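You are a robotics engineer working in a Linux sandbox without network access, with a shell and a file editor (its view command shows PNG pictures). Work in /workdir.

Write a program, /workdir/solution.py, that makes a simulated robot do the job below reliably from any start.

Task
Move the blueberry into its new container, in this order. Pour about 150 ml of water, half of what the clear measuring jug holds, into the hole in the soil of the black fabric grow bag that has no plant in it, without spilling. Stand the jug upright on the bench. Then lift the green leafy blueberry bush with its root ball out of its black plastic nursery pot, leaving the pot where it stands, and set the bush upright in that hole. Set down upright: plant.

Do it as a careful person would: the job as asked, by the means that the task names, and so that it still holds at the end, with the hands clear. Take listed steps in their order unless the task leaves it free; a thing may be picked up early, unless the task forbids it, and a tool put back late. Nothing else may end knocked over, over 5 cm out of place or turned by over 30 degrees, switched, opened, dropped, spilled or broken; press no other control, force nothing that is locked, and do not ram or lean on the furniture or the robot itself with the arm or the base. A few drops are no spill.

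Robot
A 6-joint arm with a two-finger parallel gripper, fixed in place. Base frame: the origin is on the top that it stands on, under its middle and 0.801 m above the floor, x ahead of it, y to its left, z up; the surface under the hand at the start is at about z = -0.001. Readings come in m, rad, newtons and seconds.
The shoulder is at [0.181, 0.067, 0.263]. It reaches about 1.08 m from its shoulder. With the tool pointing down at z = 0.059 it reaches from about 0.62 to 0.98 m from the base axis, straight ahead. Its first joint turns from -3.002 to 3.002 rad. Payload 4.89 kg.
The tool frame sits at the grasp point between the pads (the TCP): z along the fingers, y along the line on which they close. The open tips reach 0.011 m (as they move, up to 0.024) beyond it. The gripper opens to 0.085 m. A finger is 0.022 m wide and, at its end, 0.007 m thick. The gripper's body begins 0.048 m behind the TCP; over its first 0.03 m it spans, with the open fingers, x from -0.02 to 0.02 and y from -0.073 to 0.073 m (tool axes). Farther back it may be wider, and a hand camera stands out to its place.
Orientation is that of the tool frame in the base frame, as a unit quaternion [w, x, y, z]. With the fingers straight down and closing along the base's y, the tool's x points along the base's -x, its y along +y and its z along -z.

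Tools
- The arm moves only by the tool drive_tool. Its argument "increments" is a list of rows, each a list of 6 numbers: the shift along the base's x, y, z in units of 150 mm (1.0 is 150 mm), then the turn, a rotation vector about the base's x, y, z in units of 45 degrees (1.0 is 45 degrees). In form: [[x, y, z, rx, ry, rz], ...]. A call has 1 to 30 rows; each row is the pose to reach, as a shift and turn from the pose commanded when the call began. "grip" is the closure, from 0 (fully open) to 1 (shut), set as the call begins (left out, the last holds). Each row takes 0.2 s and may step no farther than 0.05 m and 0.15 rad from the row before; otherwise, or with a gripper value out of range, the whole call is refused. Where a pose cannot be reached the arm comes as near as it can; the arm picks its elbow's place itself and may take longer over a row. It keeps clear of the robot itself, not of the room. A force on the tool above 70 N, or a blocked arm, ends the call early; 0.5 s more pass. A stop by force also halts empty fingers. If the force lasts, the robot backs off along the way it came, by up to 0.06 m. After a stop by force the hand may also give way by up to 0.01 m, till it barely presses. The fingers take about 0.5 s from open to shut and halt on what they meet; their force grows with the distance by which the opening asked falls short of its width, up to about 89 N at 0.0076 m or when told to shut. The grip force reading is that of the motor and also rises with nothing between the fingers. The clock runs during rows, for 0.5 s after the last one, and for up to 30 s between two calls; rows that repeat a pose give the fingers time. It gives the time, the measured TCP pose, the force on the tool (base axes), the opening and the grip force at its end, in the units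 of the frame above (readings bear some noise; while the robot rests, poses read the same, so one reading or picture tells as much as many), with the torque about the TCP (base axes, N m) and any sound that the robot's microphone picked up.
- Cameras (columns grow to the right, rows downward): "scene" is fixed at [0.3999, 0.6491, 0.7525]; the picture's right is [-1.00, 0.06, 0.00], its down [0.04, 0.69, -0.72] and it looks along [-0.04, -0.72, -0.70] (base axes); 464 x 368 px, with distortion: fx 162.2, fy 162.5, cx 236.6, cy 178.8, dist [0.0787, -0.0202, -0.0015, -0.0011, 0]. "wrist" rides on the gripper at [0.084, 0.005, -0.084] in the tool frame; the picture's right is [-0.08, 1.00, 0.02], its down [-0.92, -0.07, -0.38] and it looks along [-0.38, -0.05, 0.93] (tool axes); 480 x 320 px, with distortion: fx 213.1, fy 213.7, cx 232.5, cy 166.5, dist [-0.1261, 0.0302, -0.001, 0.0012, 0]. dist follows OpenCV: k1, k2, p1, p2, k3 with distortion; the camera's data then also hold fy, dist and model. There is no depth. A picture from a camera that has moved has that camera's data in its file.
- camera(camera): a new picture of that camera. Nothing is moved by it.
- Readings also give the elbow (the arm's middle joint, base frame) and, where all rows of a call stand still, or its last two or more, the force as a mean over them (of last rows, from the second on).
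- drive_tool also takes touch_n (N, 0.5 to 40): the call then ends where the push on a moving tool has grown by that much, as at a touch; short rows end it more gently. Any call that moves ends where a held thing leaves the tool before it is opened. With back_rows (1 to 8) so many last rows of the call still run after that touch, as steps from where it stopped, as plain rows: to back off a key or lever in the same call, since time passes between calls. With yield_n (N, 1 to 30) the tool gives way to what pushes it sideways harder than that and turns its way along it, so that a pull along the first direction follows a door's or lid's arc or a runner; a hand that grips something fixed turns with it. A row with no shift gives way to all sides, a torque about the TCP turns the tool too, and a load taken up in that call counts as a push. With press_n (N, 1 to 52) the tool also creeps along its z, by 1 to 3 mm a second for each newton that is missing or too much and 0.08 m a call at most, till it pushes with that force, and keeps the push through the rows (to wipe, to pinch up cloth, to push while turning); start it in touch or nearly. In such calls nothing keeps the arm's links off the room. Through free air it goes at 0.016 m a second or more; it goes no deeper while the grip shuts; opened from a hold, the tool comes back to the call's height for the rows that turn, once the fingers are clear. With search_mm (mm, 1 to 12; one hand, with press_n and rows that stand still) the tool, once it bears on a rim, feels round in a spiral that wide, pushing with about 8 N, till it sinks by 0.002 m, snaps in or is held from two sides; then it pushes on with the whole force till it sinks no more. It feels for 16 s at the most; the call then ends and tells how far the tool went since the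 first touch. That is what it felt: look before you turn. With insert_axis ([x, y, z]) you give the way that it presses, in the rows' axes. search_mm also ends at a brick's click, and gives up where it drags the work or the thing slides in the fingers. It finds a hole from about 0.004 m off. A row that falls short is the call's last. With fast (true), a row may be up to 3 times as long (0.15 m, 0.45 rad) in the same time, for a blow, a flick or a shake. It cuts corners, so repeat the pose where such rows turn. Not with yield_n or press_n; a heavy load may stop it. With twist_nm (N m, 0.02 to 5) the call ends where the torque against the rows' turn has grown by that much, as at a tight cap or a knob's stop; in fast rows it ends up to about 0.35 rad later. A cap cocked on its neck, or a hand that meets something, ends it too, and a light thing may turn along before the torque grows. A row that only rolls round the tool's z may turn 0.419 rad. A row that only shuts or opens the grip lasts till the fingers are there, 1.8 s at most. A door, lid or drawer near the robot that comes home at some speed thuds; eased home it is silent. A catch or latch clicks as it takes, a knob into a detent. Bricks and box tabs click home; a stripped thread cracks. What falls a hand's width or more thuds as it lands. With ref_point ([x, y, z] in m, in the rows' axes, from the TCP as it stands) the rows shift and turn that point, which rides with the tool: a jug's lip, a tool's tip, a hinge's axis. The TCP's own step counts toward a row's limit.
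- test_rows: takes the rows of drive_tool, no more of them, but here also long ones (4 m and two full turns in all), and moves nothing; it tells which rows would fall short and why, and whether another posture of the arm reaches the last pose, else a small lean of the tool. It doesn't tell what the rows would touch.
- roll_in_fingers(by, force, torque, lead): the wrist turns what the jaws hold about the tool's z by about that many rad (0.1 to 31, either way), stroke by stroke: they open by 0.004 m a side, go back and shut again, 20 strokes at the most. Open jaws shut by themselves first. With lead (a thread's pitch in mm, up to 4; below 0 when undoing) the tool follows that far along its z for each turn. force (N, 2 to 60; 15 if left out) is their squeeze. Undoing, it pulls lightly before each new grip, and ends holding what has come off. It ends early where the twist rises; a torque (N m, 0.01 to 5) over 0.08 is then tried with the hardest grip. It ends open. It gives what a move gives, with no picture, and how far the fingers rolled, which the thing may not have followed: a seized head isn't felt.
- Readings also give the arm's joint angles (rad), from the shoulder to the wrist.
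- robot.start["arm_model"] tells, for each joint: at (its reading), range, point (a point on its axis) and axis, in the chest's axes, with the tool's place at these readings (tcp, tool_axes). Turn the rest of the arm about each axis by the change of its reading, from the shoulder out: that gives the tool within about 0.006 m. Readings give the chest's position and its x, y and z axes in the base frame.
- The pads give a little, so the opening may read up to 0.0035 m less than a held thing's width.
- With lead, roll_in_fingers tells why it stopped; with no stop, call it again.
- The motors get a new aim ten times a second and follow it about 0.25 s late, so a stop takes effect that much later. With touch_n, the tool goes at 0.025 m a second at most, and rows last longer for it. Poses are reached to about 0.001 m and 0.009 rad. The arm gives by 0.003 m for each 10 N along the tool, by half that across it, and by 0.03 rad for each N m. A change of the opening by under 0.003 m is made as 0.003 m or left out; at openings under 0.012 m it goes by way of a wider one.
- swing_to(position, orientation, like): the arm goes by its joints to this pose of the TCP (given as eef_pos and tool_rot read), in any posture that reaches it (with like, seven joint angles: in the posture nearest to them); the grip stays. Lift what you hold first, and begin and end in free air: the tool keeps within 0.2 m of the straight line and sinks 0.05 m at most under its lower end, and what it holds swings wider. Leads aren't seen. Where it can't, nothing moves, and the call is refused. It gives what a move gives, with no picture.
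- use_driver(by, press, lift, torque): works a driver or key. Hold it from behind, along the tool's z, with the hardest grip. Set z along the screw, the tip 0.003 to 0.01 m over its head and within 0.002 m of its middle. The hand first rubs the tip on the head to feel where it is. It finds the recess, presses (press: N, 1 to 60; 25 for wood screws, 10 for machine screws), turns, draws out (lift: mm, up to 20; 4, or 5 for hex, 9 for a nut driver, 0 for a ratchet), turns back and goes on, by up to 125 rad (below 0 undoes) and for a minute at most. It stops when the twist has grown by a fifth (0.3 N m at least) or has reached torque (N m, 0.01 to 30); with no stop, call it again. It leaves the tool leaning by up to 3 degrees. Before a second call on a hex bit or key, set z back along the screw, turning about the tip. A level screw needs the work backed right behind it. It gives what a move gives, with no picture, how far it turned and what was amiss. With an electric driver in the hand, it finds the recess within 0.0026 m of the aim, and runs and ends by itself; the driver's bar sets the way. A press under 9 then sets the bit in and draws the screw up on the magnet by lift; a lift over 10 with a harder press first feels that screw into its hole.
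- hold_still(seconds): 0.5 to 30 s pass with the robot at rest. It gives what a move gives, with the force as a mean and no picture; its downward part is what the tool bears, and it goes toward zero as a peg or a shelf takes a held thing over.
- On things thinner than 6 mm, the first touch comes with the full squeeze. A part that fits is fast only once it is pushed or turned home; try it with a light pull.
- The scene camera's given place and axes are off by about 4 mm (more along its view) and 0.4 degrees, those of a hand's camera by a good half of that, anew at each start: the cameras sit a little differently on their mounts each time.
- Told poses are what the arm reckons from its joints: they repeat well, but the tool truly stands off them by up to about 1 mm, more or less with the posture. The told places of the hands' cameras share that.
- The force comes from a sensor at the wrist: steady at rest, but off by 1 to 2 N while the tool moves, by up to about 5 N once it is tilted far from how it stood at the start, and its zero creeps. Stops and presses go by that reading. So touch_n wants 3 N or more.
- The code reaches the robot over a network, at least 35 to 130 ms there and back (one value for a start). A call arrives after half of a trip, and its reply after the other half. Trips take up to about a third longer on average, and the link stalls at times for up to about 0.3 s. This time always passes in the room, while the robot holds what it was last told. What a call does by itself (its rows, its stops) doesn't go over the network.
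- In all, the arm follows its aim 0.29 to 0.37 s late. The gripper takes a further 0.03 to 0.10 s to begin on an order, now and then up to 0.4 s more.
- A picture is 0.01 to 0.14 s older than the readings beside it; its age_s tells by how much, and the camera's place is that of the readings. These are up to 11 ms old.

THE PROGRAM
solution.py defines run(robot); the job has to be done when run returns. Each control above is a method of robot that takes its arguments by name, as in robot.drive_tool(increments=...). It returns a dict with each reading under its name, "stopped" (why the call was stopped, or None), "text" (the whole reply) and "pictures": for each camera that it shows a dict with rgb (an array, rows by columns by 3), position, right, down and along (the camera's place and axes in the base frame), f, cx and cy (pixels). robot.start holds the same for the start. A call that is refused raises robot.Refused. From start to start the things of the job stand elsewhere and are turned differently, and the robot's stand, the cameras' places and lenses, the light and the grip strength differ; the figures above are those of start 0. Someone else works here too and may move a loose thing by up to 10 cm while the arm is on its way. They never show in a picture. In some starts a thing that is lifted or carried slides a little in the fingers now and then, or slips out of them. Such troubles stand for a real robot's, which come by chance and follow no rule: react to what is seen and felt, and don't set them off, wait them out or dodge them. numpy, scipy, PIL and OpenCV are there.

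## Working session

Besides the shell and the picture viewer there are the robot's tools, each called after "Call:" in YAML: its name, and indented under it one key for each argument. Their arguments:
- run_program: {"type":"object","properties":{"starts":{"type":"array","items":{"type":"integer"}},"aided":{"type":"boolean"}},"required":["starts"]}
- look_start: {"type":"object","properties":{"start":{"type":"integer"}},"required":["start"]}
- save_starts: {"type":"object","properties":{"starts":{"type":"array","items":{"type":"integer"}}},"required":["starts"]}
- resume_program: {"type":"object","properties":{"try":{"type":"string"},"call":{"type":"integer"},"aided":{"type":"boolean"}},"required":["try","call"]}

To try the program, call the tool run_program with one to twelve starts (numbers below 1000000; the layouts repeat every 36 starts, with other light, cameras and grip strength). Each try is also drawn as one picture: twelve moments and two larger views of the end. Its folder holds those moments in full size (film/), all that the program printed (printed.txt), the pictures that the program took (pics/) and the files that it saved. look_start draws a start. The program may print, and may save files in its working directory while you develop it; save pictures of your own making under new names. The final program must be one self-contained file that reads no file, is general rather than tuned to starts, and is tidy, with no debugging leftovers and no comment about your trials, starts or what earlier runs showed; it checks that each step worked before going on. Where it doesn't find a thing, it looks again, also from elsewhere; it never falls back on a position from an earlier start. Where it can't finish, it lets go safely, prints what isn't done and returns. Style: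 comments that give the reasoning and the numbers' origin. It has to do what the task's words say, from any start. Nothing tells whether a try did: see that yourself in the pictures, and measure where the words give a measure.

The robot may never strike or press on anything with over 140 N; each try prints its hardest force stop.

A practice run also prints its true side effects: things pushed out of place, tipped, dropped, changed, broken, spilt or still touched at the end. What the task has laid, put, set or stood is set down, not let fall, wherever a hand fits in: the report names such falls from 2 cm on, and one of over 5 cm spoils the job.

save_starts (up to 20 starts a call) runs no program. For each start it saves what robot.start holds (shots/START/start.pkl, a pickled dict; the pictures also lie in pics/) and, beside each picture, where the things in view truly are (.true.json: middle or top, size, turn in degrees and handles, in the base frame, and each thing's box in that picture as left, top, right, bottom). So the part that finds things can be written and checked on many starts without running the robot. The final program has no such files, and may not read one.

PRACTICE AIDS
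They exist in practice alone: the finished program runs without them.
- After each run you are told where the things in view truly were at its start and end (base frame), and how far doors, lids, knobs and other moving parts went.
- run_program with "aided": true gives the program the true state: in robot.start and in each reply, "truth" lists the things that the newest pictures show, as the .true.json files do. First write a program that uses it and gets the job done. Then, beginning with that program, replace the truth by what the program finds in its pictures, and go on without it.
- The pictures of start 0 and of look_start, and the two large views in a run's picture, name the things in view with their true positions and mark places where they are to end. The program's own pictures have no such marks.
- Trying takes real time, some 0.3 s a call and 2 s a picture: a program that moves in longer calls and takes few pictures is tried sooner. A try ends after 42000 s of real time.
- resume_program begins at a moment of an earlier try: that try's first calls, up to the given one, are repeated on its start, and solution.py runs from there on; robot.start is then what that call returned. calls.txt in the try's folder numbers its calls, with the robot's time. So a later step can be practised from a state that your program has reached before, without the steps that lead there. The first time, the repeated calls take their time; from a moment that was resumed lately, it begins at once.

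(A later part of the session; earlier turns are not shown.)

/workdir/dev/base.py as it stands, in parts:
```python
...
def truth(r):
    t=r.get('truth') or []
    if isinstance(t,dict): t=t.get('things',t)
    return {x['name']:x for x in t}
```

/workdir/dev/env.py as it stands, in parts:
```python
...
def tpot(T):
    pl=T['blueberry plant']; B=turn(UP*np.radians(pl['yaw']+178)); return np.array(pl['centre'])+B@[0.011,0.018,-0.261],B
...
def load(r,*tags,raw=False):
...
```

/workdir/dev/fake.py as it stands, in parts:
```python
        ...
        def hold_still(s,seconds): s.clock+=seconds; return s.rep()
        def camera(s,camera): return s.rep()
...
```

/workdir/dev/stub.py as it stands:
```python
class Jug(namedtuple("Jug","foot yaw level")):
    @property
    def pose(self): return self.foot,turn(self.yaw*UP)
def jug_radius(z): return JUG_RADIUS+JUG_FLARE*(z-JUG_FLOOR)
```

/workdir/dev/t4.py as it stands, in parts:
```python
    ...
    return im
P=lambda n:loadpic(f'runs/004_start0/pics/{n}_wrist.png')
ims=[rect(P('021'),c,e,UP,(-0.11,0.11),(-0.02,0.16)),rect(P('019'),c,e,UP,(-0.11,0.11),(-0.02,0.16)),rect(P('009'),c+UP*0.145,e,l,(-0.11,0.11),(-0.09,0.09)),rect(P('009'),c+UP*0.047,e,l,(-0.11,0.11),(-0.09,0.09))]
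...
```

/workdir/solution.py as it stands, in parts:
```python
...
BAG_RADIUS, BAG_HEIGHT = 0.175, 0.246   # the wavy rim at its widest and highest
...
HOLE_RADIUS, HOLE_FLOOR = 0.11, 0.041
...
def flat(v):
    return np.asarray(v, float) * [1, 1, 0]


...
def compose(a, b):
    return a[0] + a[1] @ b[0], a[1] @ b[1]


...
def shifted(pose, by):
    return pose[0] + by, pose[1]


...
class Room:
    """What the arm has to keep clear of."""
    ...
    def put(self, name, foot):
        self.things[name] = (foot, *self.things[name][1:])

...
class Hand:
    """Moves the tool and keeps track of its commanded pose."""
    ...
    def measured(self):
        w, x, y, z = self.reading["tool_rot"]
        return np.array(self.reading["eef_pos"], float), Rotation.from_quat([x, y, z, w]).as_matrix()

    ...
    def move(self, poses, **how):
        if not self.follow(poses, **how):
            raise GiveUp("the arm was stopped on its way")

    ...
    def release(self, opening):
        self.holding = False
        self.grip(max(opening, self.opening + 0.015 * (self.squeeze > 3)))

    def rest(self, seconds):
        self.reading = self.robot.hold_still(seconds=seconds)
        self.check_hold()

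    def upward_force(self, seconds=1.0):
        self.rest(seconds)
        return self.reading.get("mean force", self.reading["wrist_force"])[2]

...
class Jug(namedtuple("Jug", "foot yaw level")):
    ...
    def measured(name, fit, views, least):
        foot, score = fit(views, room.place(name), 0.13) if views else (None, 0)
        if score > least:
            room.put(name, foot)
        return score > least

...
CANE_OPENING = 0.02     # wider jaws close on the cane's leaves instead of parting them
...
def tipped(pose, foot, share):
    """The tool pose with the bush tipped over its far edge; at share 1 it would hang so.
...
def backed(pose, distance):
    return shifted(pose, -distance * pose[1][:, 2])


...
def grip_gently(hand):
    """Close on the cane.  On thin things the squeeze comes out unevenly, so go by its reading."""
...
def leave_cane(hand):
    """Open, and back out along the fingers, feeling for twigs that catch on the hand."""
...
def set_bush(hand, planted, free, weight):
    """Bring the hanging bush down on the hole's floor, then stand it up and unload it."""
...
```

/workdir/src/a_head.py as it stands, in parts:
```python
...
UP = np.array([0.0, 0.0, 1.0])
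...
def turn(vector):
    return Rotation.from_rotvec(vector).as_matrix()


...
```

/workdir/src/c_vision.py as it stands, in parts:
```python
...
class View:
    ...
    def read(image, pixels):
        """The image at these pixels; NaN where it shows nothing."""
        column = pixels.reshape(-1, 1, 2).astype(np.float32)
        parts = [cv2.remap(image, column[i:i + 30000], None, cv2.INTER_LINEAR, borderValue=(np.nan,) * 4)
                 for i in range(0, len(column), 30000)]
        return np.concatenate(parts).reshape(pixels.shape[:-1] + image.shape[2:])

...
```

Call:
run_program:
  starts: [720023,111111,222223,333338,444449,555557,666662,777781,888893,999983,123457,654321]

```text
start 720023: the program ran to its end; ended at 307 s after 172 calls; force stops 0; side effects: none; picture: runs/039_start720023/film.png
truly, at the start (base frame, m): measuring jug middle [0.935, 0.075, 0.064], turned 112.0 degrees; open grow bag middle [0.42, -0.268, 0.069], turned 179.0 degrees; potting bench top [0.187, -0.348, -0.008], turned 179.0 degrees; blueberry plant middle [0.746, -0.45, 0.252], turned 179.0 degrees; planting hole top [0.42, -0.268, 0.032], turned 179.0 degrees; bottle cap middle [0.226, -0.699, 0.313], turned -174.0 degrees; grow bag rim middle [0.419, -0.268, 0.185]; bottle cap middle [0.079, -0.738, 0.313], turned 147.0 degrees
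truly, at the end (base frame, m): measuring jug middle [0.933, 0.073, 0.064], turned 118.0 degrees; open grow bag middle [0.421, -0.271, 0.069], turned 178.0 degrees; blueberry plant middle [0.391, -0.272, 0.292], turned 128.0 degrees; grow bag rim middle [0.42, -0.271, 0.185]
Poured 154 ml of 298 ml and stood the jug on the bench.
Set the bush upright in the hole.

start 111111: the program ran to its end; ended at 302 s after 174 calls; force stops 0; side effects: none; picture: runs/039_start111111/film.png
truly, at the start (base frame, m): measuring jug middle [0.856, -0.064, 0.066], turned 16.0 degrees; open grow bag middle [0.413, -0.317, 0.07], turned 175.0 degrees; potting bench top [0.175, -0.381, -0.007], turned 175.0 degrees; blueberry plant middle [0.726, -0.52, 0.254], turned 175.0 degrees; planting hole top [0.413, -0.317, 0.034], turned 175.0 degrees; sack top middle [-0.1, -0.602, 0.325]; pouch top middle [0.053, -0.43, 0.12]; grow bag rim middle [0.412, -0.317, 0.186]; bottle cap middle [0.215, -0.817, 0.314], turned 126.0 degrees; mycorrhizae pouch middle [0.094, -0.373, 0.048], turned 144.0 degrees
truly, at the end (base frame, m): measuring jug middle [0.856, -0.063, 0.066], turned 15.0 degrees; open grow bag middle [0.413, -0.32, 0.07], turned 174.0 degrees; blueberry plant middle [0.387, -0.319, 0.294], turned 127.0 degrees; grow bag rim middle [0.412, -0.319, 0.186]
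Poured 151 ml of 295 ml and stood the jug on the bench.
Set the bush upright in the hole.

start 222223: the program ran to its end; ended at 288 s after 171 calls; force stops 0; side effects: none; picture: runs/039_start222223/film.png
truly, at the start (base frame, m): measuring jug middle [0.614, 0.045, 0.072], turned -124.0 degrees; open grow bag middle [0.363, -0.267, 0.076], turned 179.0 degrees; potting bench top [0.129, -0.347, -0.001], turned 179.0 degrees; blueberry plant middle [0.689, -0.45, 0.259], turned 179.0 degrees; planting hole top [0.362, -0.267, 0.04], turned 179.0 degrees; grow bag rim middle [0.362, -0.267, 0.192]
truly, at the end (base frame, m): measuring jug middle [0.615, 0.045, 0.072], turned -116.0 degrees; open grow bag middle [0.362, -0.266, 0.076], turned 179.0 degrees; blueberry plant middle [0.333, -0.268, 0.299], turned 129.0 degrees; grow bag rim middle [0.361, -0.266, 0.192]
Poured 153 ml of 300 ml and stood the jug on the bench.
Set the bush upright in the hole.

start 333338: the program ran to its end; ended at 471 s after 272 calls; force stops 0; side effects: none; picture: runs/039_start333338/film.png
truly, at the start (base frame, m): measuring jug middle [0.714, -0.2, 0.067], turned 158.0 degrees; open grow bag middle [0.348, -0.294, 0.071], turned 175.0 degrees; potting bench top [0.11, -0.36, -0.006], turned 175.0 degrees; blueberry plant middle [0.662, -0.495, 0.254], turned 175.0 degrees; planting hole top [0.348, -0.294, 0.034], turned 175.0 degrees; grow bag rim middle [0.347, -0.294, 0.187]; bottle cap middle [0.137, -0.768, 0.315], turned 141.0 degrees
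truly, at the end (base frame, m): measuring jug middle [0.712, -0.198, 0.067], turned 150.0 degrees; open grow bag middle [0.347, -0.293, 0.071], turned 176.0 degrees; blueberry plant middle [0.319, -0.295, 0.294], turned 123.0 degrees; grow bag rim middle [0.346, -0.293, 0.187]
Poured 150 ml of 295 ml and stood the jug on the bench.
Set the bush upright in the hole.

start 444449: the program ran to its end; ended at 306 s after 172 calls; force stops 0; side effects: none; picture: runs/039_start444449/film.png
truly, at the start (base frame, m): measuring jug middle [0.765, -0.111, 0.073], turned -73.0 degrees; open grow bag middle [0.348, -0.254, 0.077], turned 175.0 degrees; blueberry plant middle [0.662, -0.455, 0.26], turned 175.0 degrees; planting hole top [0.347, -0.254, 0.04], turned 175.0 degrees; grow bag rim middle [0.347, -0.254, 0.193]
truly, at the end (base frame, m): measuring jug middle [0.765, -0.11, 0.073], turned -72.0 degrees; open grow bag middle [0.348, -0.262, 0.077], turned 172.0 degrees; blueberry plant middle [0.32, -0.26, 0.3], turned 128.0 degrees; grow bag rim middle [0.347, -0.261, 0.193]
Poured 159 ml of 292 ml and stood the jug on the bench.
Set the bush upright in the hole.

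start 555557: the program ran to its end; ended at 305 s after 173 calls; force stops 0; side effects: none; picture: runs/039_start555557/film.png
truly, at the start (base frame, m): measuring jug middle [0.774, 0.077, 0.066], turned 128.0 degrees; open grow bag middle [0.394, -0.224, 0.07], turned -174.0 degrees; potting bench top [0.172, -0.332, -0.007], turned -174.0 degrees; blueberry plant middle [0.74, -0.365, 0.254], turned -174.0 degrees; planting hole top [0.393, -0.224, 0.034], turned -174.0 degrees; grow bag rim middle [0.393, -0.224, 0.186]; pouch top middle [0.061, -0.403, 0.12]
truly, at the end (base frame, m): measuring jug middle [0.774, 0.077, 0.066], turned 128.0 degrees; open grow bag middle [0.394, -0.225, 0.07], turned -175.0 degrees; potting bench top [0.172, -0.332, -0.007], turned -174.0 degrees; blueberry plant middle [0.368, -0.229, 0.294], turned 136.0 degrees; grow bag rim middle [0.393, -0.225, 0.186]
Poured 157 ml of 301 ml and stood the jug on the bench.
Set the bush upright in the hole.

start 666662: the program ran to its end; ended at 293 s after 171 calls; force stops 0; side effects: none; picture: runs/039_start666662/film.png
truly, at the start (base frame, m): measuring jug middle [0.714, -0.199, 0.067], turned 158.0 degrees; open grow bag middle [0.348, -0.294, 0.071], turned 175.0 degrees; potting bench top [0.11, -0.36, -0.006], turned 175.0 degrees; blueberry plant middle [0.663, -0.495, 0.254], turned 175.0 degrees; planting hole top [0.348, -0.294, 0.034], turned 175.0 degrees; bottle cap middle [0.137, -0.768, 0.315], turned 141.0 degrees; grow bag rim middle [0.347, -0.294, 0.187]; sack top middle [-0.163, -0.582, 0.326]; full water bottle middle [0.137, -0.768, 0.157], turned 141.0 degrees; pouch top middle [-0.011, -0.409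, 0.121]; part-used water bottle middle [-0.021, -0.742, 0.157], turned 143.0 degrees
truly, at the end (base frame, m): measuring jug middle [0.713, -0.197, 0.067], turned 152.0 degrees; open grow bag middle [0.343, -0.288, 0.071], turned 178.0 degrees; blueberry plant middle [0.322, -0.289, 0.294], turned 124.0 degrees; grow bag rim middle [0.342, -0.288, 0.187]
Poured 155 ml of 288 ml and stood the jug on the bench.
Set the bush upright in the hole.

start 777781: the program ran to its end; ended at 301 s after 170 calls; force stops 0; side effects: none; picture: runs/039_start777781/film.png
truly, at the start (base frame, m): measuring jug middle [0.927, -0.079, 0.067], turned -179.0 degrees; open grow bag middle [0.384, -0.326, 0.072], turned 180.0 degrees; potting bench top [0.152, -0.409, -0.005], turned 180.0 degrees; blueberry plant middle [0.712, -0.503, 0.255], turned 180.0 degrees
truly, at the end (base frame, m): measuring jug middle [0.926, -0.078, 0.067], turned 174.0 degrees; open grow bag middle [0.384, -0.327, 0.072], turned 180.0 degrees; blueberry plant middle [0.359, -0.329, 0.295], turned 126.0 degrees; grow bag rim middle [0.383, -0.326, 0.188]
Poured 150 ml of 290 ml and stood the jug on the bench.
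Set the bush upright in the hole.

start 888893: the program ran to its end; ended at 302 s after 175 calls; force stops 0; side effects: none; picture: runs/039_start888893/film.png
truly, at the start (base frame, m): measuring jug middle [0.794, 0.017, 0.068], turned -20.0 degrees; open grow bag middle [0.414, -0.192, 0.072], turned -174.0 degrees; potting bench top [0.192, -0.3, -0.005], turned -174.0 degrees; blueberry plant middle [0.759, -0.334, 0.256], turned -174.0 degrees; planting hole top [0.413, -0.192, 0.036], turned -174.0 degrees; grow bag rim middle [0.414, -0.192, 0.189]; bottle cap middle [0.261, -0.626, 0.316], turned 180.0 degrees
truly, at the end (base frame, m): measuring jug middle [0.792, 0.019, 0.068], turned -14.0 degrees; open grow bag middle [0.415, -0.196, 0.072], turned -172.0 degrees; blueberry plant middle [0.394, -0.2, 0.296], turned 142.0 degrees; grow bag rim middle [0.415, -0.195, 0.188]
Poured 151 ml of 286 ml and stood the jug on the bench.
Set the bush upright in the hole.

start 999983: the program ran to its end; ended at 316 s after 173 calls; force stops 0; side effects: none; picture: runs/039_start999983/film.png
truly, at the start (base frame, m): measuring jug middle [0.964, 0.088, 0.064], turned -85.0 degrees; open grow bag middle [0.399, -0.27, 0.069], turned -177.0 degrees; potting bench top [0.171, -0.365, -0.008], turned -177.0 degrees; blueberry plant middle [0.736, -0.431, 0.252], turned -178.0 degrees; planting hole top [0.398, -0.27, 0.032], turned -177.0 degrees; grow bag rim middle [0.398, -0.27, 0.185]
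truly, at the end (base frame, m): measuring jug middle [0.962, 0.088, 0.064], turned -93.0 degrees; open grow bag middle [0.399, -0.271, 0.069], turned -178.0 degrees; potting bench top [0.171, -0.365, -0.008], turned -177.0 degrees; blueberry plant middle [0.373, -0.271, 0.292], turned 129.0 degrees; grow bag rim middle [0.398, -0.271, 0.185]
Poured 148 ml of 299 ml and stood the jug on the bench.
Set the bush upright in the hole.

start 123457: the program ran to its end; ended at 290 s after 170 calls; force stops 0; side effects: none; picture: runs/039_start123457/film.png
truly, at the start (base frame, m): measuring jug middle [0.924, -0.01, 0.068], turned 2.0 degrees; open grow bag middle [0.454, -0.277, 0.073], turned -174.0 degrees; potting bench top [0.232, -0.384, -0.004], turned -174.0 degrees; blueberry plant middle [0.8, -0.418, 0.256], turned -174.0 degrees; planting hole top [0.454, -0.276, 0.036], turned -174.0 degrees
truly, at the end (base frame, m): measuring jug middle [0.923, -0.011, 0.068], turned 1.0 degrees; open grow bag middle [0.454, -0.276, 0.073], turned -174.0 degrees; potting bench top [0.232, -0.384, -0.004], turned -174.0 degrees; blueberry plant middle [0.431, -0.289, 0.296], turned 142.0 degrees
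Poured 150 ml of 291 ml and stood the jug on the bench.
Set the bush upright in the hole.

start 654321: the program ran to its end; ended at 321 s after 177 calls; force stops 0; side effects: blueberry does not stay where it was left; picture: runs/039_start654321/film.png
truly, at the start (base frame, m): measuring jug middle [0.874, -0.072, 0.072], turned -93.0 degrees; open grow bag middle [0.365, -0.321, 0.076], turned 175.0 degrees; blueberry plant middle [0.68, -0.521, 0.26], turned 175.0 degrees; planting hole top [0.365, -0.32, 0.04], turned 175.0 degrees; bottle cap middle [0.152, -0.73, 0.32], turned 177.0 degrees; grow bag rim middle [0.364, -0.321, 0.193]; full water bottle middle [0.152, -0.73, 0.162], turned 177.0 degrees; pouch top middle [0.006, -0.436, 0.126]
truly, at the end (base frame, m): measuring jug middle [0.873, -0.071, 0.072], turned -96.0 degrees; open grow bag middle [0.362, -0.316, 0.076], turned 178.0 degrees; potting bench top [0.127, -0.387, -0.001], turned 175.0 degrees; blueberry plant middle [0.339, -0.317, 0.299], turned 125.0 degrees; grow bag rim middle [0.361, -0.316, 0.192]
Poured 153 ml of 300 ml and stood the jug on the bench.
Set the bush upright in the hole.
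```

View /workdir/runs/039_start654321/film.png

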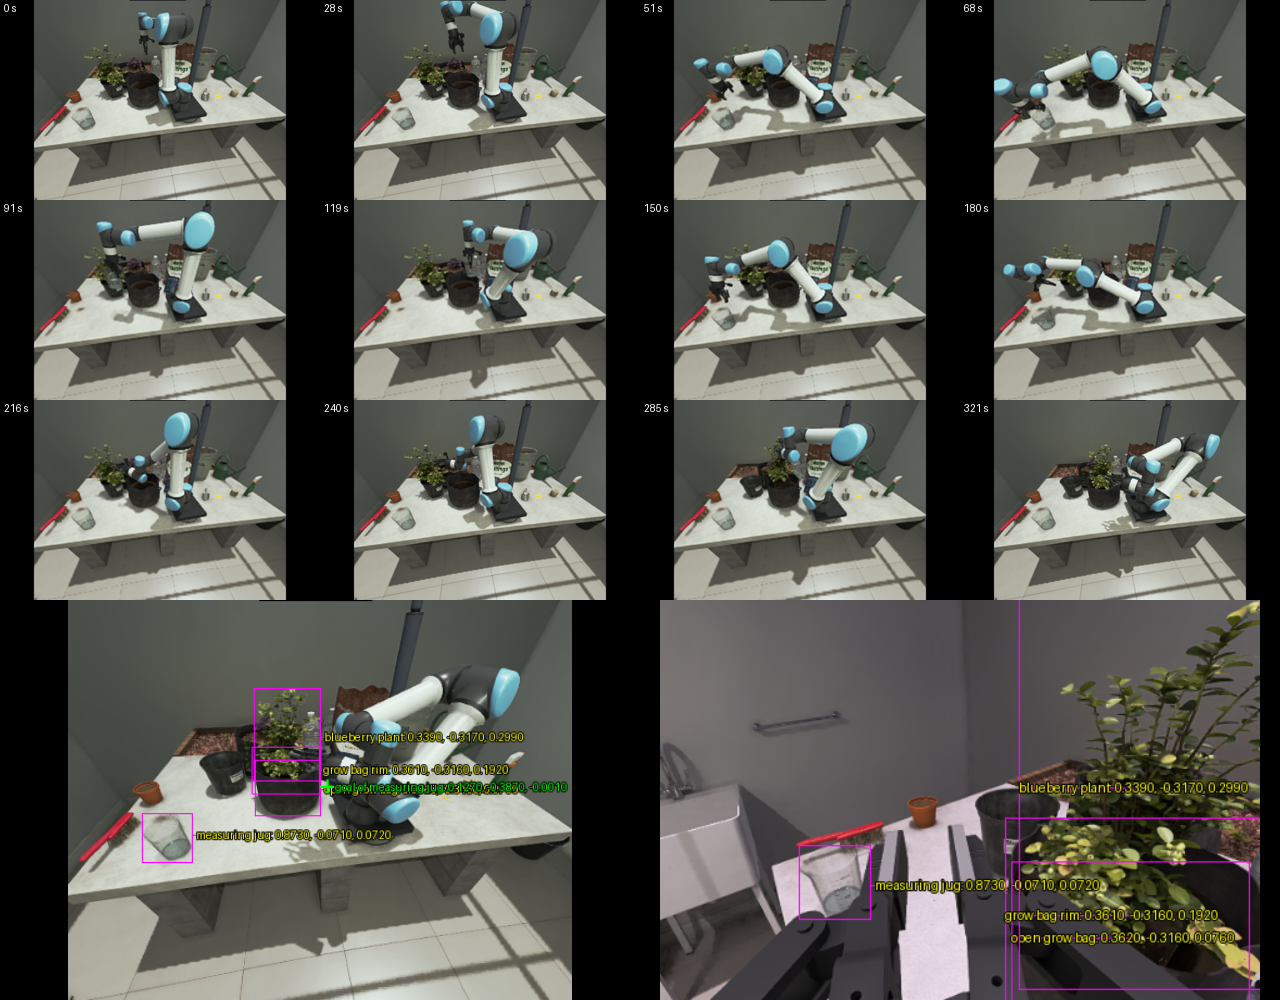

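```bash
cd /workdir && cp solution.py dev/solution_v3.py; tail -48 runs/039_start654321/calls.txt | tr '\n' ';'; echo; echo; tail -30 runs/039_start123457/calls.txt | tr '\n' ';'; echo; cat dev/spy.py; cat dev/mk.sh; ls runs/039_start333338/pics/*.png | xargs -n1 basename | tr '\n' ' ' | sed 's/_wrist.png/w/g; s/_scene.png/S/g'
```

```text
130 228.4 s hold_still;131 228.6 s camera;132 230.5 s drive_tool;133 232.1 s drive_tool;134 233.8 s hold_still;135 236.2 s drive_tool;136 236.3 s camera;137 239.7 s drive_tool;138 239.8 s camera;139 243.2 s drive_tool;140 243.3 s camera;141 244.9 s drive_tool;142 249.8 s drive_tool;143 254.6 s drive_tool;144 256.0 s drive_tool;145 258.6 s hold_still;146 263.5 s drive_tool;147 266.3 s drive_tool;148 268.9 s hold_still;149 269.1 s camera;150 271.8 s drive_tool;151 274.4 s hold_still;152 278.4 s drive_tool;153 280.1 s hold_still;154 283.2 s drive_tool;155 284.9 s hold_still;156 287.1 s drive_tool;157 288.8 s hold_still;158 290.1 s drive_tool;159 291.7 s hold_still;160 293.3 s drive_tool;161 294.5 s hold_still;162 296.1 s drive_tool;163 297.2 s hold_still;164 298.8 s drive_tool;165 300.0 s hold_still;166 301.6 s drive_tool;167 302.7 s hold_still;168 303.7 s drive_tool;169 304.9 s hold_still;170 305.9 s drive_tool;171 309.0 s drive_tool;172 310.0 s drive_tool;173 316.0 s drive_tool;174 317.2 s hold_still;175 317.4 s camera;176 320.8 s drive_tool;177 320.9 s camera;

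141 227.5 s drive_tool;142 232.3 s drive_tool;143 234.4 s drive_tool;144 237.0 s hold_still;145 242.5 s drive_tool;146 245.3 s drive_tool;147 247.8 s hold_still;148 247.9 s camera;149 250.6 s drive_tool;150 253.1 s hold_still;151 259.8 s drive_tool;152 261.3 s hold_still;153 262.8 s drive_tool;154 263.9 s hold_still;155 265.3 s drive_tool;156 266.4 s hold_still;157 267.8 s drive_tool;158 268.9 s hold_still;159 270.3 s drive_tool;160 271.4 s hold_still;161 272.2 s drive_tool;162 273.3 s hold_still;163 274.1 s drive_tool;164 276.3 s drive_tool;165 277.1 s drive_tool;166 285.8 s drive_tool;167 286.9 s hold_still;168 286.9 s camera;169 290.0 s drive_tool;170 290.1 s camera;


# ---- development wrapper: logs calls and pictures; the program above never sees the truth
import pickle,inspect,time,traceback
np.set_printoptions(precision=4,suppress=True,linewidth=200)
LOG=open('log.txt','w'); TR={}; DATA=[]; CALLS=[]
def log(*a): print(*a,file=LOG,flush=True)
def upd(r):
    for x in (r.get('truth') or []): TR[x['name']]=x
def where():
    f=inspect.currentframe(); N=[]
    while f: N.append('bag' if f.f_locals.get('sights') in HOLE_SIGHTS else 'pot' if f.f_locals.get('sights') in POT_SIGHTS else f.f_code.co_name); f=f.f_back
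    for n in N:
        t=dict(overlook='survey',drift='drift',bag='bag',find_containers='ref',pot='pot',find_jug='jug2' if POURED else 'jug',take_jug='above',find_canes='cane',free_bench='free',transplant='bush',water_hole='pour',survey='begin').get(n)
        if t: return t
    return ''
POURED=[]
class Spy:
    def __init__(s,r): s.r=r; s.start=r.start; s.Refused=r.Refused; upd(r.start); s.last=r.start; s.keep(r.start,'start')
    def keep(s,r,tag):
        w,x,y,z=s.last['tool_rot']; pose=np.array(s.last['eef_pos']),Rotation.from_quat([x,y,z,w]).as_matrix()
        for k in sorted(r['pictures']): DATA.append(dict(tag=tag if k=='wrist' or tag not in('bag','pot') else 'ref',pic=dict(r['pictures'][k]),pose=pose if k=='wrist' else None,opening=s.last['finger_gap'],truth=dict(TR)))
    def __getattr__(s,n):
        def f(**k):
            r=getattr(s.r,n)(**k); upd(r); tag=where()
            if n=='camera': s.keep(r,tag); return r
            s.last=r; ex=[l[:110] for l in r['text'].split('\n') if ':' not in l or 'reach' in l or 'sound' in l]
            log('  ',tag,n[:5],r['clock'],r['eef_pos'],r.get('mean force',r['wrist_force']),r['finger_gap'],r['gripper_force'],{a:round(b,3) for a,b in k.items() if a in('grip','touch_n')},
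              *[(TR[t]['centre'],TR[t]['yaw'],TR[t]['tilt']) for t in [('blueberry plant' if tag in('pot','cane','bush') else 'measuring jug')] if t in TR],(r['stopped'] or '')[15:50],ex or '',r['joint angles'] if ex else '')
            CALLS.append(dict(n=n,k=k,tag=tag,truth=dict(TR),r={a:b for a,b in r.items() if a not in ('pictures','truth')}))
            return r
        return f
def traced(name,show):
    g=globals(); f=g[name]
    def w(*a):
        r=f(*a); t=show(r,*a)
        if t is not None: log(name.upper(),t)
        return r
    g[name]=w
for n in ('spot_bag','spot_bush','fit_pot','jug_unmoved','crown_share','camera_error'): traced(n,lambda r,*a:r)
traced('fit_hole',lambda r,*a:r if a[2]>0.1 else None); traced('spot_jug',lambda r,*a:r[0]); traced('fit_jug',lambda r,*a:(r[0].foot,round(np.degrees(r[0].yaw)),round(r[0].water),np.round(r[1:],2),len(a[0])))
traced('spot_canes',lambda r,*a:(len(a[0]),[((c-a[1])[:2]*1000).round().astype(int).tolist() for c in r])); traced('container_shift',lambda r,*a:r if r.any() else None)
traced('pour',lambda r,*a:POURED.append(1) or (round(np.degrees(bearing(a[2][0][0]))),round(a[3]),round(np.degrees(tilt_keeping(a[3])),1).item()))
traced('lower_bush',lambda r,*a:r); traced('take_cane',lambda r,*a:str(r)); traced('take_jug',lambda r,*a:r); traced('plan_fetch',lambda r,*a:r[1][-1][0])
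real_run=run
def run(robot):
    try: real_run(Spy(robot))
    finally: pickle.dump(DATA,open('data.pkl','wb')); pickle.dump(CALLS,open('calls.pkl','wb'))
#!/bin/bash
cd /workdir; cat src/a_head.py src/b_arm.py src/c_vision.py src/c_look.py src/d_jug.py src/e_bush.py > solution.py
[ "$1" = final ] || cat dev/spy.py >> solution.py
000S 000w 006w 009w 013w 018w 019S 022w 026w 030w 031S 039w 042w 046w 049w 053w 063S 093w 096w 100w 103w 108w 109S 112w 115w 119w 120S 130w 133w 136w 139w 143w 146w 149w 152w 155w 161S 163S 165S 194S 200w 204w 205S 208w 209S 213w 216w 220w 221S 229w 232w 235w 238w 241w 244w 247w 251w 254w 259S 261S 263S 283S 304w 306S 
```

```bash
cd /workdir && cat > dev/probe.py <<'E'
def show(r):
    T={t['name']:t for t in r.get('truth') or []}
    print(r.get('clock'),r.get('eef_pos'),r.get('wrist_force'),r.get('finger_gap'),*[(T[n]['centre'],T[n]['yaw'],T[n]['tilt'],T[n].get('foot_top_z')) for n in ('blueberry plant','open grow bag') if n in T])
def run(robot):
    show(robot.start)
    for s in (0.5,0.5,1,2,5,10):
        show(robot.hold_still(seconds=s))
E
cp dev/probe.py solution.py
```

```text
(no output)
```

Call:
resume_program:
  try: "039_start654321"
  call: 177
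  aided: true

```text
start 654321: the program ran to its end; ended at 344 s after 6 calls; force stops 0; side effects: blueberry does not stay where it was left; picture: runs/040_start654321/film.png
truly, at the start (base frame, m): measuring jug middle [0.874, -0.072, 0.072], turned -93.0 degrees; open grow bag middle [0.365, -0.321, 0.076], turned 175.0 degrees; blueberry plant middle [0.68, -0.521, 0.26], turned 175.0 degrees; planting hole top [0.365, -0.32, 0.04], turned 175.0 degrees; bottle cap middle [0.152, -0.73, 0.32], turned 177.0 degrees; grow bag rim middle [0.364, -0.321, 0.193]; full water bottle middle [0.152, -0.73, 0.162], turned 177.0 degrees; pouch top middle [0.006, -0.436, 0.126]
truly, at the end (base frame, m): measuring jug middle [0.873, -0.071, 0.072], turned -96.0 degrees; open grow bag middle [0.359, -0.321, 0.076], turned 178.0 degrees; potting bench top [0.127, -0.387, -0.001], turned 175.0 degrees; blueberry plant middle [0.346, -0.329, 0.3], turned 117.0 degrees; grow bag rim middle [0.358, -0.321, 0.192]
320.9 [0.3354, 0.0239, 0.4351] [4.2, -3.8, -0.8] 0.02 ([0.339, -0.316, 0.3], 125.0, 1, [0.039, 0.561]) ([0.362, -0.316, 0.076], 178.0, 0, [-0.001, 0.154])
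322.1 [0.3354, 0.0239, 0.4351] [4.2, -3.8, -0.8] 0.02 ([0.339, -0.316, 0.3], 125.0, 1, [0.039, 0.561]) ([0.362, -0.316, 0.076], 178.0, 0, [-0.001, 0.154])
323.2 [0.3354, 0.0239, 0.4351] [4.4, -3.7, -0.7] 0.02 ([0.34, -0.316, 0.301], 125.0, 1, [0.04, 0.561]) ([0.362, -0.316, 0.076], 178.0, 0, [-0.001, 0.154])
324.8 [0.3354, 0.0239, 0.4351] [4.4, -4.0, -0.8] 0.02 ([0.34, -0.316, 0.299], 125.0, 1, [0.038, 0.559]) ([0.362, -0.316, 0.076], 178.0, 0, [-0.001, 0.154])
327.5 [0.3354, 0.0239, 0.4351] [4.3, -3.6, -0.8] 0.02 ([0.332, -0.317, 0.312], 121.0, 0, [0.055, 0.568]) ([0.362, -0.316, 0.076], 178.0, 0, [-0.001, 0.154])
333.1 [0.3354, 0.0239, 0.4351] [4.3, -3.9, -0.8] 0.02 ([0.34, -0.321, 0.304], 121.0, 1, [0.044, 0.563]) ([0.361, -0.317, 0.076], 178.0, 0, [-0.001, 0.154])
343.7 [0.3354, 0.0239, 0.4351] [4.4, -4.0, -0.8] 0.02 ([0.331, -0.333, 0.299], 117.0, 3, [0.033, 0.564]) ([0.359, -0.321, 0.076], 178.0, 0, [-0.001, 0.154])
```

```bash
cd /workdir && cat > dev/probe.py <<'E'
import numpy as np, json
def get(r):
    T={t['name']:t for t in r.get('truth') or []}
    p,b=T['blueberry plant'],T['open grow bag']
    return [r['clock'],*(np.array(p['centre'])*1000),p['yaw'],p['tilt'],p['foot_top_z'][0]*1000,p['foot_top_z'][1]*1000,*(np.array(b['centre'])*1000),b['yaw']]
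def run(robot):
    R=[get(robot.start)]+[get(robot.hold_still(seconds=0.5)) for _ in range(30)]
    json.dump(robot.start['truth'],open('truth.json','w'))
    last=None
    for r in R:
        t=' '.join('%d'%round(x) for x in r[1:])
        if t!=last: print(r[0],t)
        last=t
E
cp dev/probe.py solution.py
```

```text
(no output)
```

Call:
resume_program:
  try: "039_start123457"
  call: 170
  aided: true

```text
start 123457: the program ran to its end; ended at 322 s after 30 calls; force stops 0; side effects: none; picture: runs/041_start123457/film.png
truly, at the start (base frame, m): measuring jug middle [0.924, -0.01, 0.068], turned 2.0 degrees; open grow bag middle [0.454, -0.277, 0.073], turned -174.0 degrees; potting bench top [0.232, -0.384, -0.004], turned -174.0 degrees; blueberry plant middle [0.8, -0.418, 0.256], turned -174.0 degrees; planting hole top [0.454, -0.276, 0.036], turned -174.0 degrees
truly, at the end (base frame, m): measuring jug middle [0.923, -0.011, 0.068], turned 1.0 degrees; open grow bag middle [0.454, -0.276, 0.073], turned -174.0 degrees; potting bench top [0.232, -0.384, -0.004], turned -174.0 degrees; blueberry plant middle [0.431, -0.289, 0.296], turned 142.0 degrees
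290.1 431 -289 296 142 1 35 557 454 -276 73 -174
```

Call:
resume_program:
  try: "034_start648021"
  call: 174
  aided: true

```text
start 648021: the program ran to its end; ended at 324 s after 30 calls; force stops 0; side effects: none; picture: runs/042_start648021/film.png
truly, at the start (base frame, m): measuring jug middle [0.874, -0.072, 0.072], turned -93.0 degrees; open grow bag middle [0.365, -0.321, 0.076], turned 175.0 degrees; potting bench top [0.127, -0.387, -0.001], turned 175.0 degrees; blueberry plant middle [0.68, -0.521, 0.26], turned 175.0 degrees; planting hole top [0.365, -0.32, 0.04], turned 175.0 degrees; bottle cap middle [0.152, -0.73, 0.32], turned 177.0 degrees; grow bag rim middle [0.364, -0.321, 0.193]; pouch top middle [0.006, -0.436, 0.126]; sack top middle [-0.146, -0.61, 0.331]; full water bottle middle [0.152, -0.73, 0.162], turned 177.0 degrees
truly, at the end (base frame, m): measuring jug middle [0.872, -0.072, 0.072], turned -101.0 degrees; open grow bag middle [0.364, -0.318, 0.076], turned 177.0 degrees; blueberry plant middle [0.333, -0.318, 0.299], turned 125.0 degrees; grow bag rim middle [0.363, -0.318, 0.192]
292.5 333 -319 299 124 1 39 560 364 -320 76 176
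294.6 333 -319 299 124 1 39 560 364 -319 76 176
295.6 334 -319 299 124 1 39 560 364 -319 76 176
296.7 334 -319 300 124 1 39 560 364 -319 76 176
297.7 334 -319 299 124 1 39 559 364 -319 76 176
299.9 334 -319 299 125 1 39 559 364 -319 76 176
300.9 334 -319 299 125 1 39 560 364 -319 76 176
302.0 333 -319 300 125 1 39 560 364 -319 76 176
303.0 333 -318 299 125 1 39 560 364 -319 76 176
305.1 333 -319 299 125 1 39 560 364 -319 76 176
306.2 334 -319 299 125 1 39 559 364 -319 76 176
307.3 334 -319 299 125 1 39 560 364 -319 76 176
308.3 333 -319 299 125 1 39 559 364 -319 76 176
309.4 333 -319 299 125 1 39 560 364 -319 76 176
310.4 333 -319 300 125 1 39 560 364 -319 76 176
311.5 333 -318 300 125 1 39 560 364 -319 76 176
312.6 333 -318 299 125 1 39 560 364 -319 76 176
314.7 333 -318 300 125 1 39 560 364 -319 76 176
315.7 333 -318 299 125 1 39 559 364 -319 76 176
316.8 333 -318 300 125 1 40 560 364 -319 76 176
317.8 333 -318 299 125 1 39 559 364 -319 76 176
318.9 333 -318 299 125 1 39 560 364 -318 76 176
322.0 333 -318 299 125 1 39 560 364 -318 76 177
```

Call:
resume_program:
  try: "039_start654321"
  call: 177
  aided: true

```text
start 654321: the program ran to its end; ended at 356 s after 30 calls; force stops 0; side effects: none; picture: runs/043_start654321/film.png
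truly, at the start (base frame, m): measuring jug middle [0.874, -0.072, 0.072], turned -93.0 degrees; open grow bag middle [0.365, -0.321, 0.076], turned 175.0 degrees; blueberry plant middle [0.68, -0.521, 0.26], turned 175.0 degrees; planting hole top [0.365, -0.32, 0.04], turned 175.0 degrees; bottle cap middle [0.152, -0.73, 0.32], turned 177.0 degrees; grow bag rim middle [0.364, -0.321, 0.193]; full water bottle middle [0.152, -0.73, 0.162], turned 177.0 degrees; pouch top middle [0.006, -0.436, 0.126]
truly, at the end (base frame, m): measuring jug middle [0.873, -0.071, 0.072], turned -96.0 degrees; open grow bag middle [0.357, -0.324, 0.076], turned 178.0 degrees; potting bench top [0.127, -0.387, -0.001], turned 175.0 degrees; blueberry plant middle [0.339, -0.327, 0.304], turned 114.0 degrees; grow bag rim middle [0.356, -0.324, 0.193]
320.9 339 -316 300 125 1 39 561 362 -316 76 178
322.1 339 -316 300 125 1 38 561 362 -316 76 178
323.2 339 -316 299 125 1 38 561 362 -316 76 178
324.4 340 -316 300 125 1 40 561 362 -316 76 178
325.5 341 -316 301 125 1 42 560 362 -316 76 178
326.7 330 -317 303 122 1 44 562 362 -316 76 178
327.8 358 -339 306 121 8 22 590 362 -316 76 178
329.0 330 -315 305 118 0 49 561 361 -316 76 178
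330.1 344 -326 303 122 2 42 564 361 -316 76 178
331.2 334 -319 302 122 2 38 566 361 -316 76 178
332.4 336 -317 302 120 1 43 560 361 -317 76 178
333.5 341 -318 303 122 1 43 563 361 -317 76 178
334.7 338 -317 306 121 1 47 566 360 -317 76 178
335.8 337 -330 305 120 0 49 561 360 -318 76 178
337.0 340 -323 300 121 2 37 564 360 -319 76 178
338.1 338 -328 306 120 1 49 564 360 -319 76 178
339.3 339 -324 314 117 0 57 570 360 -319 76 178
340.4 340 -316 302 116 2 37 568 360 -319 76 178
341.6 335 -320 298 115 2 34 563 359 -320 76 178
342.7 335 -329 303 115 0 47 560 359 -320 76 178
343.9 348 -328 300 117 1 42 557 359 -321 76 178
345.0 336 -327 298 115 1 37 559 359 -321 76 178
346.2 337 -328 298 115 2 34 563 359 -321 76 178
347.3 332 -326 303 113 0 46 559 359 -321 76 178
348.5 338 -326 302 114 0 45 558 358 -322 76 178
349.6 343 -328 314 113 0 57 571 358 -322 76 178
350.8 339 -327 319 113 0 62 575 358 -322 76 178
352.0 333 -313 309 114 5 34 584 357 -323 76 178
353.1 337 -335 298 117 1 37 559 357 -323 76 178
354.3 336 -330 300 116 1 41 558 357 -324 76 178
355.4 335 -326 298 114 2 35 561 357 -324 76 178
```

```bash
cd /workdir && dev/mk.sh final && python3 -c "
import json
for t in json.load(open('runs/043_start654321/truth.json')): print(t)
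" | cut -c1-330; cat > dev/t45.py <<'E'
exec(open('/workdir/dev/env.py').read())
for r in sorted(glob.glob('/workdir/runs/0*/calls.pkl')):
    C=pickle.load(open(r,'rb'))
    if not C or 'truth' not in C[0] or 'blueberry plant' not in C[-1]['truth']: continue
    P=np.array([c['truth']['blueberry plant']['centre'] for c in C if 'blueberry plant' in c['truth']])*1000; C=C[-len(P):]
    B=np.array([[*np.array(c['truth']['open grow bag']['centre'][:2])*1000,c['truth']['open grow bag']['yaw']] for c in C])
    if np.linalg.norm(P[-1,:2]-B[-1,:2])>60: continue
    rel=max(i for i,c in enumerate(C) if 'grip' in c['k']); top=int(np.argmax(P[:,2])); T=C[-1]['truth']
    foot=(tpot(T)[0]-np.array(T['open grow bag']['centre']))@turn(UP*np.radians(B[-1,2]))*1000
    print(r.split('/')[-2],'L',int(r.split('/')[-2].split('start')[1])%36,'yaw',round((T['blueberry plant']['yaw']-B[-1,2]+180)%360-180),'off',foot[:2].round(),'tilt',T['blueberry plant']['tilt'],'plant',np.ptp(P[-3:],0).round(),'bag pre',np.ptp(B[:top+1,:2],0).round(),'set',(B[rel]-B[top])[:2].round(),'post',(B[-1]-B[rel+1])[:2].round())
E
python3 dev/t45.py | sed 's/\. / /g; s/\.\]/]/g; s/_start/ /'
```

```text
{'name': 'measuring jug', 'centre': [0.873, -0.071, 0.072], 'size': [0.173, 0.12, 0.145], 'yaw': -96.0, 'tilt': 0, 'foot_top_z': [-0.001, 0.144], 'handles': [[0.865, -0.151, 0.079]]}
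{'name': 'open grow bag', 'centre': [0.362, -0.316, 0.076], 'size': [0.334, 0.335, 0.153], 'yaw': 178.0, 'tilt': 0, 'foot_top_z': [-0.001, 0.154]}
{'name': 'potting bench', 'top': [0.127, -0.387, -0.001], 'size': [2.04, 1.02], 'yaw': 175.0}
{'name': 'blueberry plant', 'centre': [0.339, -0.316, 0.3], 'size': [0.357, 0.321, 0.512], 'yaw': 125.0, 'tilt': 1, 'foot_top_z': [0.039, 0.561]}
{'name': 'grow bag rim', 'centre': [0.361, -0.316, 0.192], 'corners': [[0.395, -0.48, 0.235], [0.524, -0.302, 0.149], [0.345, -0.145, 0.219], [0.193, -0.329, 0.233]], 'top_z': 0.244}
021 42 L 6 yaw -52 off [ 8 -3] tilt 1 plant [0 0 0] bag pre [0 0] set [-1  1] post [0 0]
021 50 L 14 yaw -51 off [ 11 -11] tilt 2 plant [0 0 0] bag pre [0 0] set [-1  1] post [0 0]
021 51 L 15 yaw -49 off [ 7 -3] tilt 2 plant [0 0 0] bag pre [0 0] set [ 0 -2] post [0 0]
021 52 L 16 yaw -56 off [5 1] tilt 1 plant [0 0 0] bag pre [0 0] set [0 0] post [0 0]
021 53 L 17 yaw -47 off [2 2] tilt 1 plant [0 0 0] bag pre [0 0] set [ 1 -4] post [0 0]
021 54 L 18 yaw -54 off [ 6 -3] tilt 2 plant [0 0 0] bag pre [0 0] set [-1  1] post [0 0]
021 55 L 19 yaw -58 off [6 0] tilt 2 plant [1 1 0] bag pre [0 1] set [-2  2] post [0 0]
021 56 L 20 yaw -51 off [ 7 -6] tilt 1 plant [0 0 0] bag pre [0 2] set [ 0 -2] post [0 0]
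021 57 L 21 yaw -51 off [8 1] tilt 1 plant [0 0 0] bag pre [0 1] set [0 0] post [0 0]
021 58 L 22 yaw -50 off [ 9 -2] tilt 1 plant [0 0 0] bag pre [0 0] set [ 1 -1] post [0 0]
021 59 L 23 yaw -47 off [ 6 -2] tilt 1 plant [0 1 0] bag pre [0 1] set [ 1 -2] post [0 0]
021 60 L 24 yaw -53 off [5 0] tilt 2 plant [0 0 0] bag pre [0 0] set [-1  1] post [0 0]
022 61 L 25 yaw -42 off [ 5 -2] tilt 1 plant [0 0 0] bag pre [0 0] set [0 0] post [0 0]
023 63 L 27 yaw -50 off [ 7 -1] tilt 1 plant [0 0 0] bag pre [1 0] set [ 1 -1] post [0 0]
023 64 L 28 yaw -45 off [ 7 -0] tilt 1 plant [1 1 0] bag pre [1 1] set [0 1] post [-1  0]
023 65 L 29 yaw -44 off [ 8 -3] tilt 1 plant [0 0 0] bag pre [0 2] set [ 0 -3] post [ 0 -1]
023 66 L 30 yaw -53 off [4 5] tilt 1 plant [2 1 0] bag pre [2 1] set [-2  0] post [-2  0]
023 67 L 31 yaw -51 off [6 1] tilt 1 plant [0 0 0] bag pre [0 0] set [0 0] post [0 0]
023 68 L 32 yaw -52 off [ 6 -0] tilt 1 plant [0 0 0] bag pre [0 0] set [0 0] post [0 0]
023 69 L 33 yaw -54 off [ 7 -0] tilt 1 plant [0 0 0] bag pre [0 0] set [0 1] post [0 0]
023 71 L 35 yaw -56 off [ 6 -2] tilt 1 plant [1 1 0] bag pre [0 1] set [0 0] post [0 0]
023 75 L 3 yaw -50 off [ 8 -2] tilt 1 plant [0 1 0] bag pre [0 1] set [-1  1] post [0 0]
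025 62 L 26 yaw -57 off [ 6 -2] tilt 2 plant [0 1 0] bag pre [0 1] set [-1  1] post [0 1]
025 63 L 27 yaw -50 off [4 4] tilt 2 plant [0 0 0] bag pre [1 0] set [ 1 -1] post [0 0]
025 70 L 34 yaw -47 off [5 0] tilt 1 plant [0 1 0] bag pre [0 0] set [1 0] post [0 0]
025 72 L 0 yaw -55 off [7 2] tilt 1 plant [0 0 0] bag pre [1 1] set [-2  2] post [0 0]
025 73 L 1 yaw -55 off [ 3 -3] tilt 1 plant [0 0 0] bag pre [0 0] set [ 0 -2] post [0 0]
025 74 L 2 yaw -47 off [ 7 -9] tilt 2 plant [0 1 0] bag pre [1 1] set [-1 -2] post [-1 -1]
025 76 L 4 yaw -55 off [-1  2] tilt 1 plant [0 0 0] bag pre [0 0] set [-1  0] post [-1  0]
025 77 L 5 yaw -50 off [5 0] tilt 1 plant [0 0 1] bag pre [0 1] set [0 0] post [0 0]
025 78 L 6 yaw -51 off [10 -0] tilt 1 plant [0 1 0] bag pre [0 0] set [-1  1] post [-1  0]
025 79 L 7 yaw -58 off [ 9 -5] tilt 2 plant [0 0 0] bag pre [0 0] set [ 0 -2] post [0 0]
025 80 L 8 yaw -45 off [13 -1] tilt 1 plant [1 0 0] bag pre [0 0] set [0 0] post [0 0]
025 82 L 10 yaw -40 off [ 9 -5] tilt 1 plant [0 0 0] bag pre [0 0] set [-1  0] post [0 0]
026 72 L 0 yaw -57 off [6 1] tilt 1 plant [1 0 0] bag pre [1 1] set [-2  2] post [-2  0]
026 74 L 2 yaw -50 off [ 3 -5] tilt 1 plant [0 0 0] bag pre [1 1] set [-1 -1] post [0 0]
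026 79 L 7 yaw -60 off [ 8 -6] tilt 2 plant [0 0 0] bag pre [0 0] set [ 0 -1] post [ 0 -1]
```

```bash
cd /workdir && cat > dev/reseat.py <<'E'

np.set_printoptions(precision=1,suppress=True,linewidth=200)
def run(robot):
    def T(): return {t['name']:t for t in hand.reading.get('truth') or []}
    def get():
        p,b=T()['blueberry plant'],T()['open grow bag']
        return [*(np.array(p['centre'])*1000),p['yaw'],p['foot_top_z'][0]*1000,p['foot_top_z'][1]*1000,*(np.array(b['centre'][:2])*1000),b['yaw'],p['tilt']]
    def foot():
        pl=T()['blueberry plant']; return np.array(pl['centre'])+turn(UP*np.radians(pl['yaw']+178))@[0.011,0.018,-0.261]
    import pickle
    s0=pickle.load(open('/workdir/shots/654321/start.pkl','rb')); now=robot.start
    class R: start=s0
    hand=Hand(R,Room()); hand.robot=robot; hand.reading=now; hand.pose=hand.measured(); room=hand.room
    room.bench=-0.001; hand.strongest=hand.squeeze
    globals()['drift']=lambda *a:np.zeros(3)
    for dx,dy,dyaw in EXPS:
        bag=flat(T()['open grow bag']['centre']); room.things={'bag':(bag,BAG_RADIUS,BAG_HEIGHT),'bush':(np.array([.69,-.5,0]),.1,.1)}
        if dx is not None:
            f=flat(foot())+(room.bench+HOLE_FLOOR)*UP; grasp=hand.pose; free=hand.upward_force()
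            if not grip_gently(hand): print('no grip'); return
            hand.move([shifted(tipped(grasp,f,s),0.015*s*UP) for s in (0.5,1)],speed=0.03)
            goal=bag+[dx/1000,dy/1000,f[2]]; room.put('bag',goal)
            planted=compose((goal,turn(np.radians(dyaw)*UP)),shifted(grasp,-f))
            hand.move([shifted(hand.pose,0.13*UP),shifted(tipped(planted,goal,1),0.16*UP)],speed=0.05,spin=0.15)
            weight=free-hand.upward_force(2.0)
            set_bush(hand,planted,free,weight)
        hand.release(CANE_OPENING); hand.rest(2); A=[]
        for _ in range(16): hand.rest(0.5); A.append(get())
        A=np.array(A)
        print((dx,dy,dyaw),'off',(foot()-T()['open grow bag']['centre'])[:2]*1000,'yaw',A[-1,3],'tilt',A[-1,9],'changes',int((np.abs(np.diff(A[:,:6],axis=0))>0.1).sum()),'ptp',np.ptp(A[:,:6],0),'bag',A[-1,6:9],np.ptp(A[:,6:8],0))
EXPS=[(None,0,0),(8,0,0),(0,8,0),(-8,0,0),(0,-8,0),(0,0,12),(8,0,0),(0,0,12),(8,0,0)]
E
dev/mk.sh final; cat dev/reseat.py >> solution.py
```

```text
(no output)
```

Call:
save_starts:
  starts: [654321]

```text
shots/654321: start.pkl, pics/000_scene.true.json, pics/000_wrist.true.json
```

Call:
resume_program:
  try: "039_start654321"
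  call: 170
  aided: true

```text
start 654321: the program ran to its end; ended at 531 s after 136 calls; force stops 0; side effects: blueberry~s5~leaf is still touched; blueberry is still touched; blueberry~s8~leaf is still touched; picture: runs/045_start654321/film.png
truly, at the start (base frame, m): measuring jug middle [0.874, -0.072, 0.072], turned -93.0 degrees; open grow bag middle [0.365, -0.321, 0.076], turned 175.0 degrees; blueberry plant middle [0.68, -0.521, 0.26], turned 175.0 degrees; planting hole top [0.365, -0.32, 0.04], turned 175.0 degrees; bottle cap middle [0.152, -0.73, 0.32], turned 177.0 degrees; grow bag rim middle [0.364, -0.321, 0.193]; full water bottle middle [0.152, -0.73, 0.162], turned 177.0 degrees; pouch top middle [0.006, -0.436, 0.126]
truly, at the end (base frame, m): measuring jug middle [0.873, -0.071, 0.072], turned -96.0 degrees; open grow bag middle [0.363, -0.312, 0.076], turned 178.0 degrees; potting bench top [0.127, -0.387, -0.001], turned 175.0 degrees; blueberry plant middle [0.333, -0.312, 0.299], turned 127.0 degrees; grow bag rim middle [0.362, -0.312, 0.192]
(None, 0, 0) off [-1.9 -0.4] yaw 125.0 tilt 2.0 changes 7 ptp [1. 1. 0. 1. 0. 1.] bag [ 362. -316.  178.] [0. 0.]
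(8, 0, 0) off [6.  0.7] yaw 128.0 tilt 1.0 changes 1 ptp [0. 0. 0. 1. 0. 0.] bag [ 362. -315.  178.] [0. 0.]
(0, 8, 0) off [-2.  10.7] yaw 128.0 tilt 1.0 changes 1 ptp [0. 0. 0. 1. 0. 0.] bag [ 363. -313.  178.] [1. 0.]
(-8, 0, 0) off [-9.9  0.9] yaw 126.0 tilt 1.0 changes 1 ptp [1. 0. 0. 0. 0. 0.] bag [ 363. -312.  178.] [1. 0.]
no grip
```

```bash
cd /workdir && python3 - <<'E'
s=open('dev/reseat.py').read()
a=s.index('        hand.release(CANE_OPENING); hand.rest(2)')
s=s[:a]+'''        at=hand.pose; leave_cane(hand); print((dx,dy,dyaw),'off',(foot()-T()['open grow bag']['centre'])[:2]*1000,get()[3],end=': ')
        for k in range(5):
            A=[]
            for _ in range(10): hand.rest(0.5); A.append(get())
            A=np.array(A); print(int((np.abs(np.diff(A[:,:6],axis=0))>0.1).sum()),'/',int(round(np.ptp(A[:,:6],0).max())),end='  ',sep='')
            if np.ptp(A[:,:3],0).max()>6: print('HOPS'); return
            hand.rest(25)
        print('end off',(foot()-T()['open grow bag']['centre'])[:2]*1000,'bag',A[-1,6:9])
        c1=np.array(get()[:3])/1000
        hand.move([shifted(backed(at,0.08),flat(c1-c0))]); hand.move([shifted(at,flat(c1-c0))],speed=0.02)
EXPS=[(0,0,0),(-7,0,0),(1,0,0),(7,0,0),(0,1,0),(0,-7,0),(0,0,0),(0,7,0)]
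'''
s=s.replace("        at=hand.pose;","        c0=np.array(get()[:3])/1000; at=hand.pose;")
open('dev/reseat2.py','w').write(s)
E
dev/mk.sh final; cat dev/reseat2.py >> solution.py
```

```text
(no output)
```

Call:
resume_program:
  try: "039_start654321"
  call: 170
  aided: true

```text
start 654321: the program ran to its end; ended at 688 s after 137 calls; force stops 0; side effects: blueberry does not stay where it was left; picture: runs/046_start654321/film.png
truly, at the start (base frame, m): measuring jug middle [0.874, -0.072, 0.072], turned -93.0 degrees; open grow bag middle [0.365, -0.321, 0.076], turned 175.0 degrees; blueberry plant middle [0.68, -0.521, 0.26], turned 175.0 degrees; planting hole top [0.365, -0.32, 0.04], turned 175.0 degrees; bottle cap middle [0.152, -0.73, 0.32], turned 177.0 degrees; grow bag rim middle [0.364, -0.321, 0.193]; full water bottle middle [0.152, -0.73, 0.162], turned 177.0 degrees; pouch top middle [0.006, -0.436, 0.126]
truly, at the end (base frame, m): measuring jug middle [0.873, -0.071, 0.072], turned -96.0 degrees; open grow bag middle [0.36, -0.311, 0.076], turned 178.0 degrees; potting bench top [0.127, -0.387, -0.001], turned 175.0 degrees; blueberry plant middle [0.334, -0.306, 0.302], turned 131.0 degrees; grow bag rim middle [0.36, -0.312, 0.192]
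(0, 0, 0) off [-3.9 -3.1] 126.0: 6/1  0/0  0/0  0/0  0/0  end off [-3.9 -4.1] bag [ 362. -315.  178.]
(-7, 0, 0) off [-9.9  0.2] 124.0: 4/1  7/1  46/27  HOPS
```

```bash
cd /workdir && tail -1 runs/046_start654321/calls.txt; cat > solution.py <<'E'
def run(robot):
    robot.hold_still(seconds=3)
    for _ in range(12):
        robot.hold_still(seconds=0.5) if _<4 else None
        r=robot.camera(camera='wrist'); T={t['name']:t for t in r['truth']}
        p=T['blueberry plant']; print(p['centre'],p['tilt'],p['size'],T['grow bag rim']['centre'],T['grow bag rim']['top_z'],T['open grow bag']['foot_top_z'])
    print(robot.hold_still(seconds=5)['text'][-300:])
E
```

```text
307 687.9 s hold_still
```

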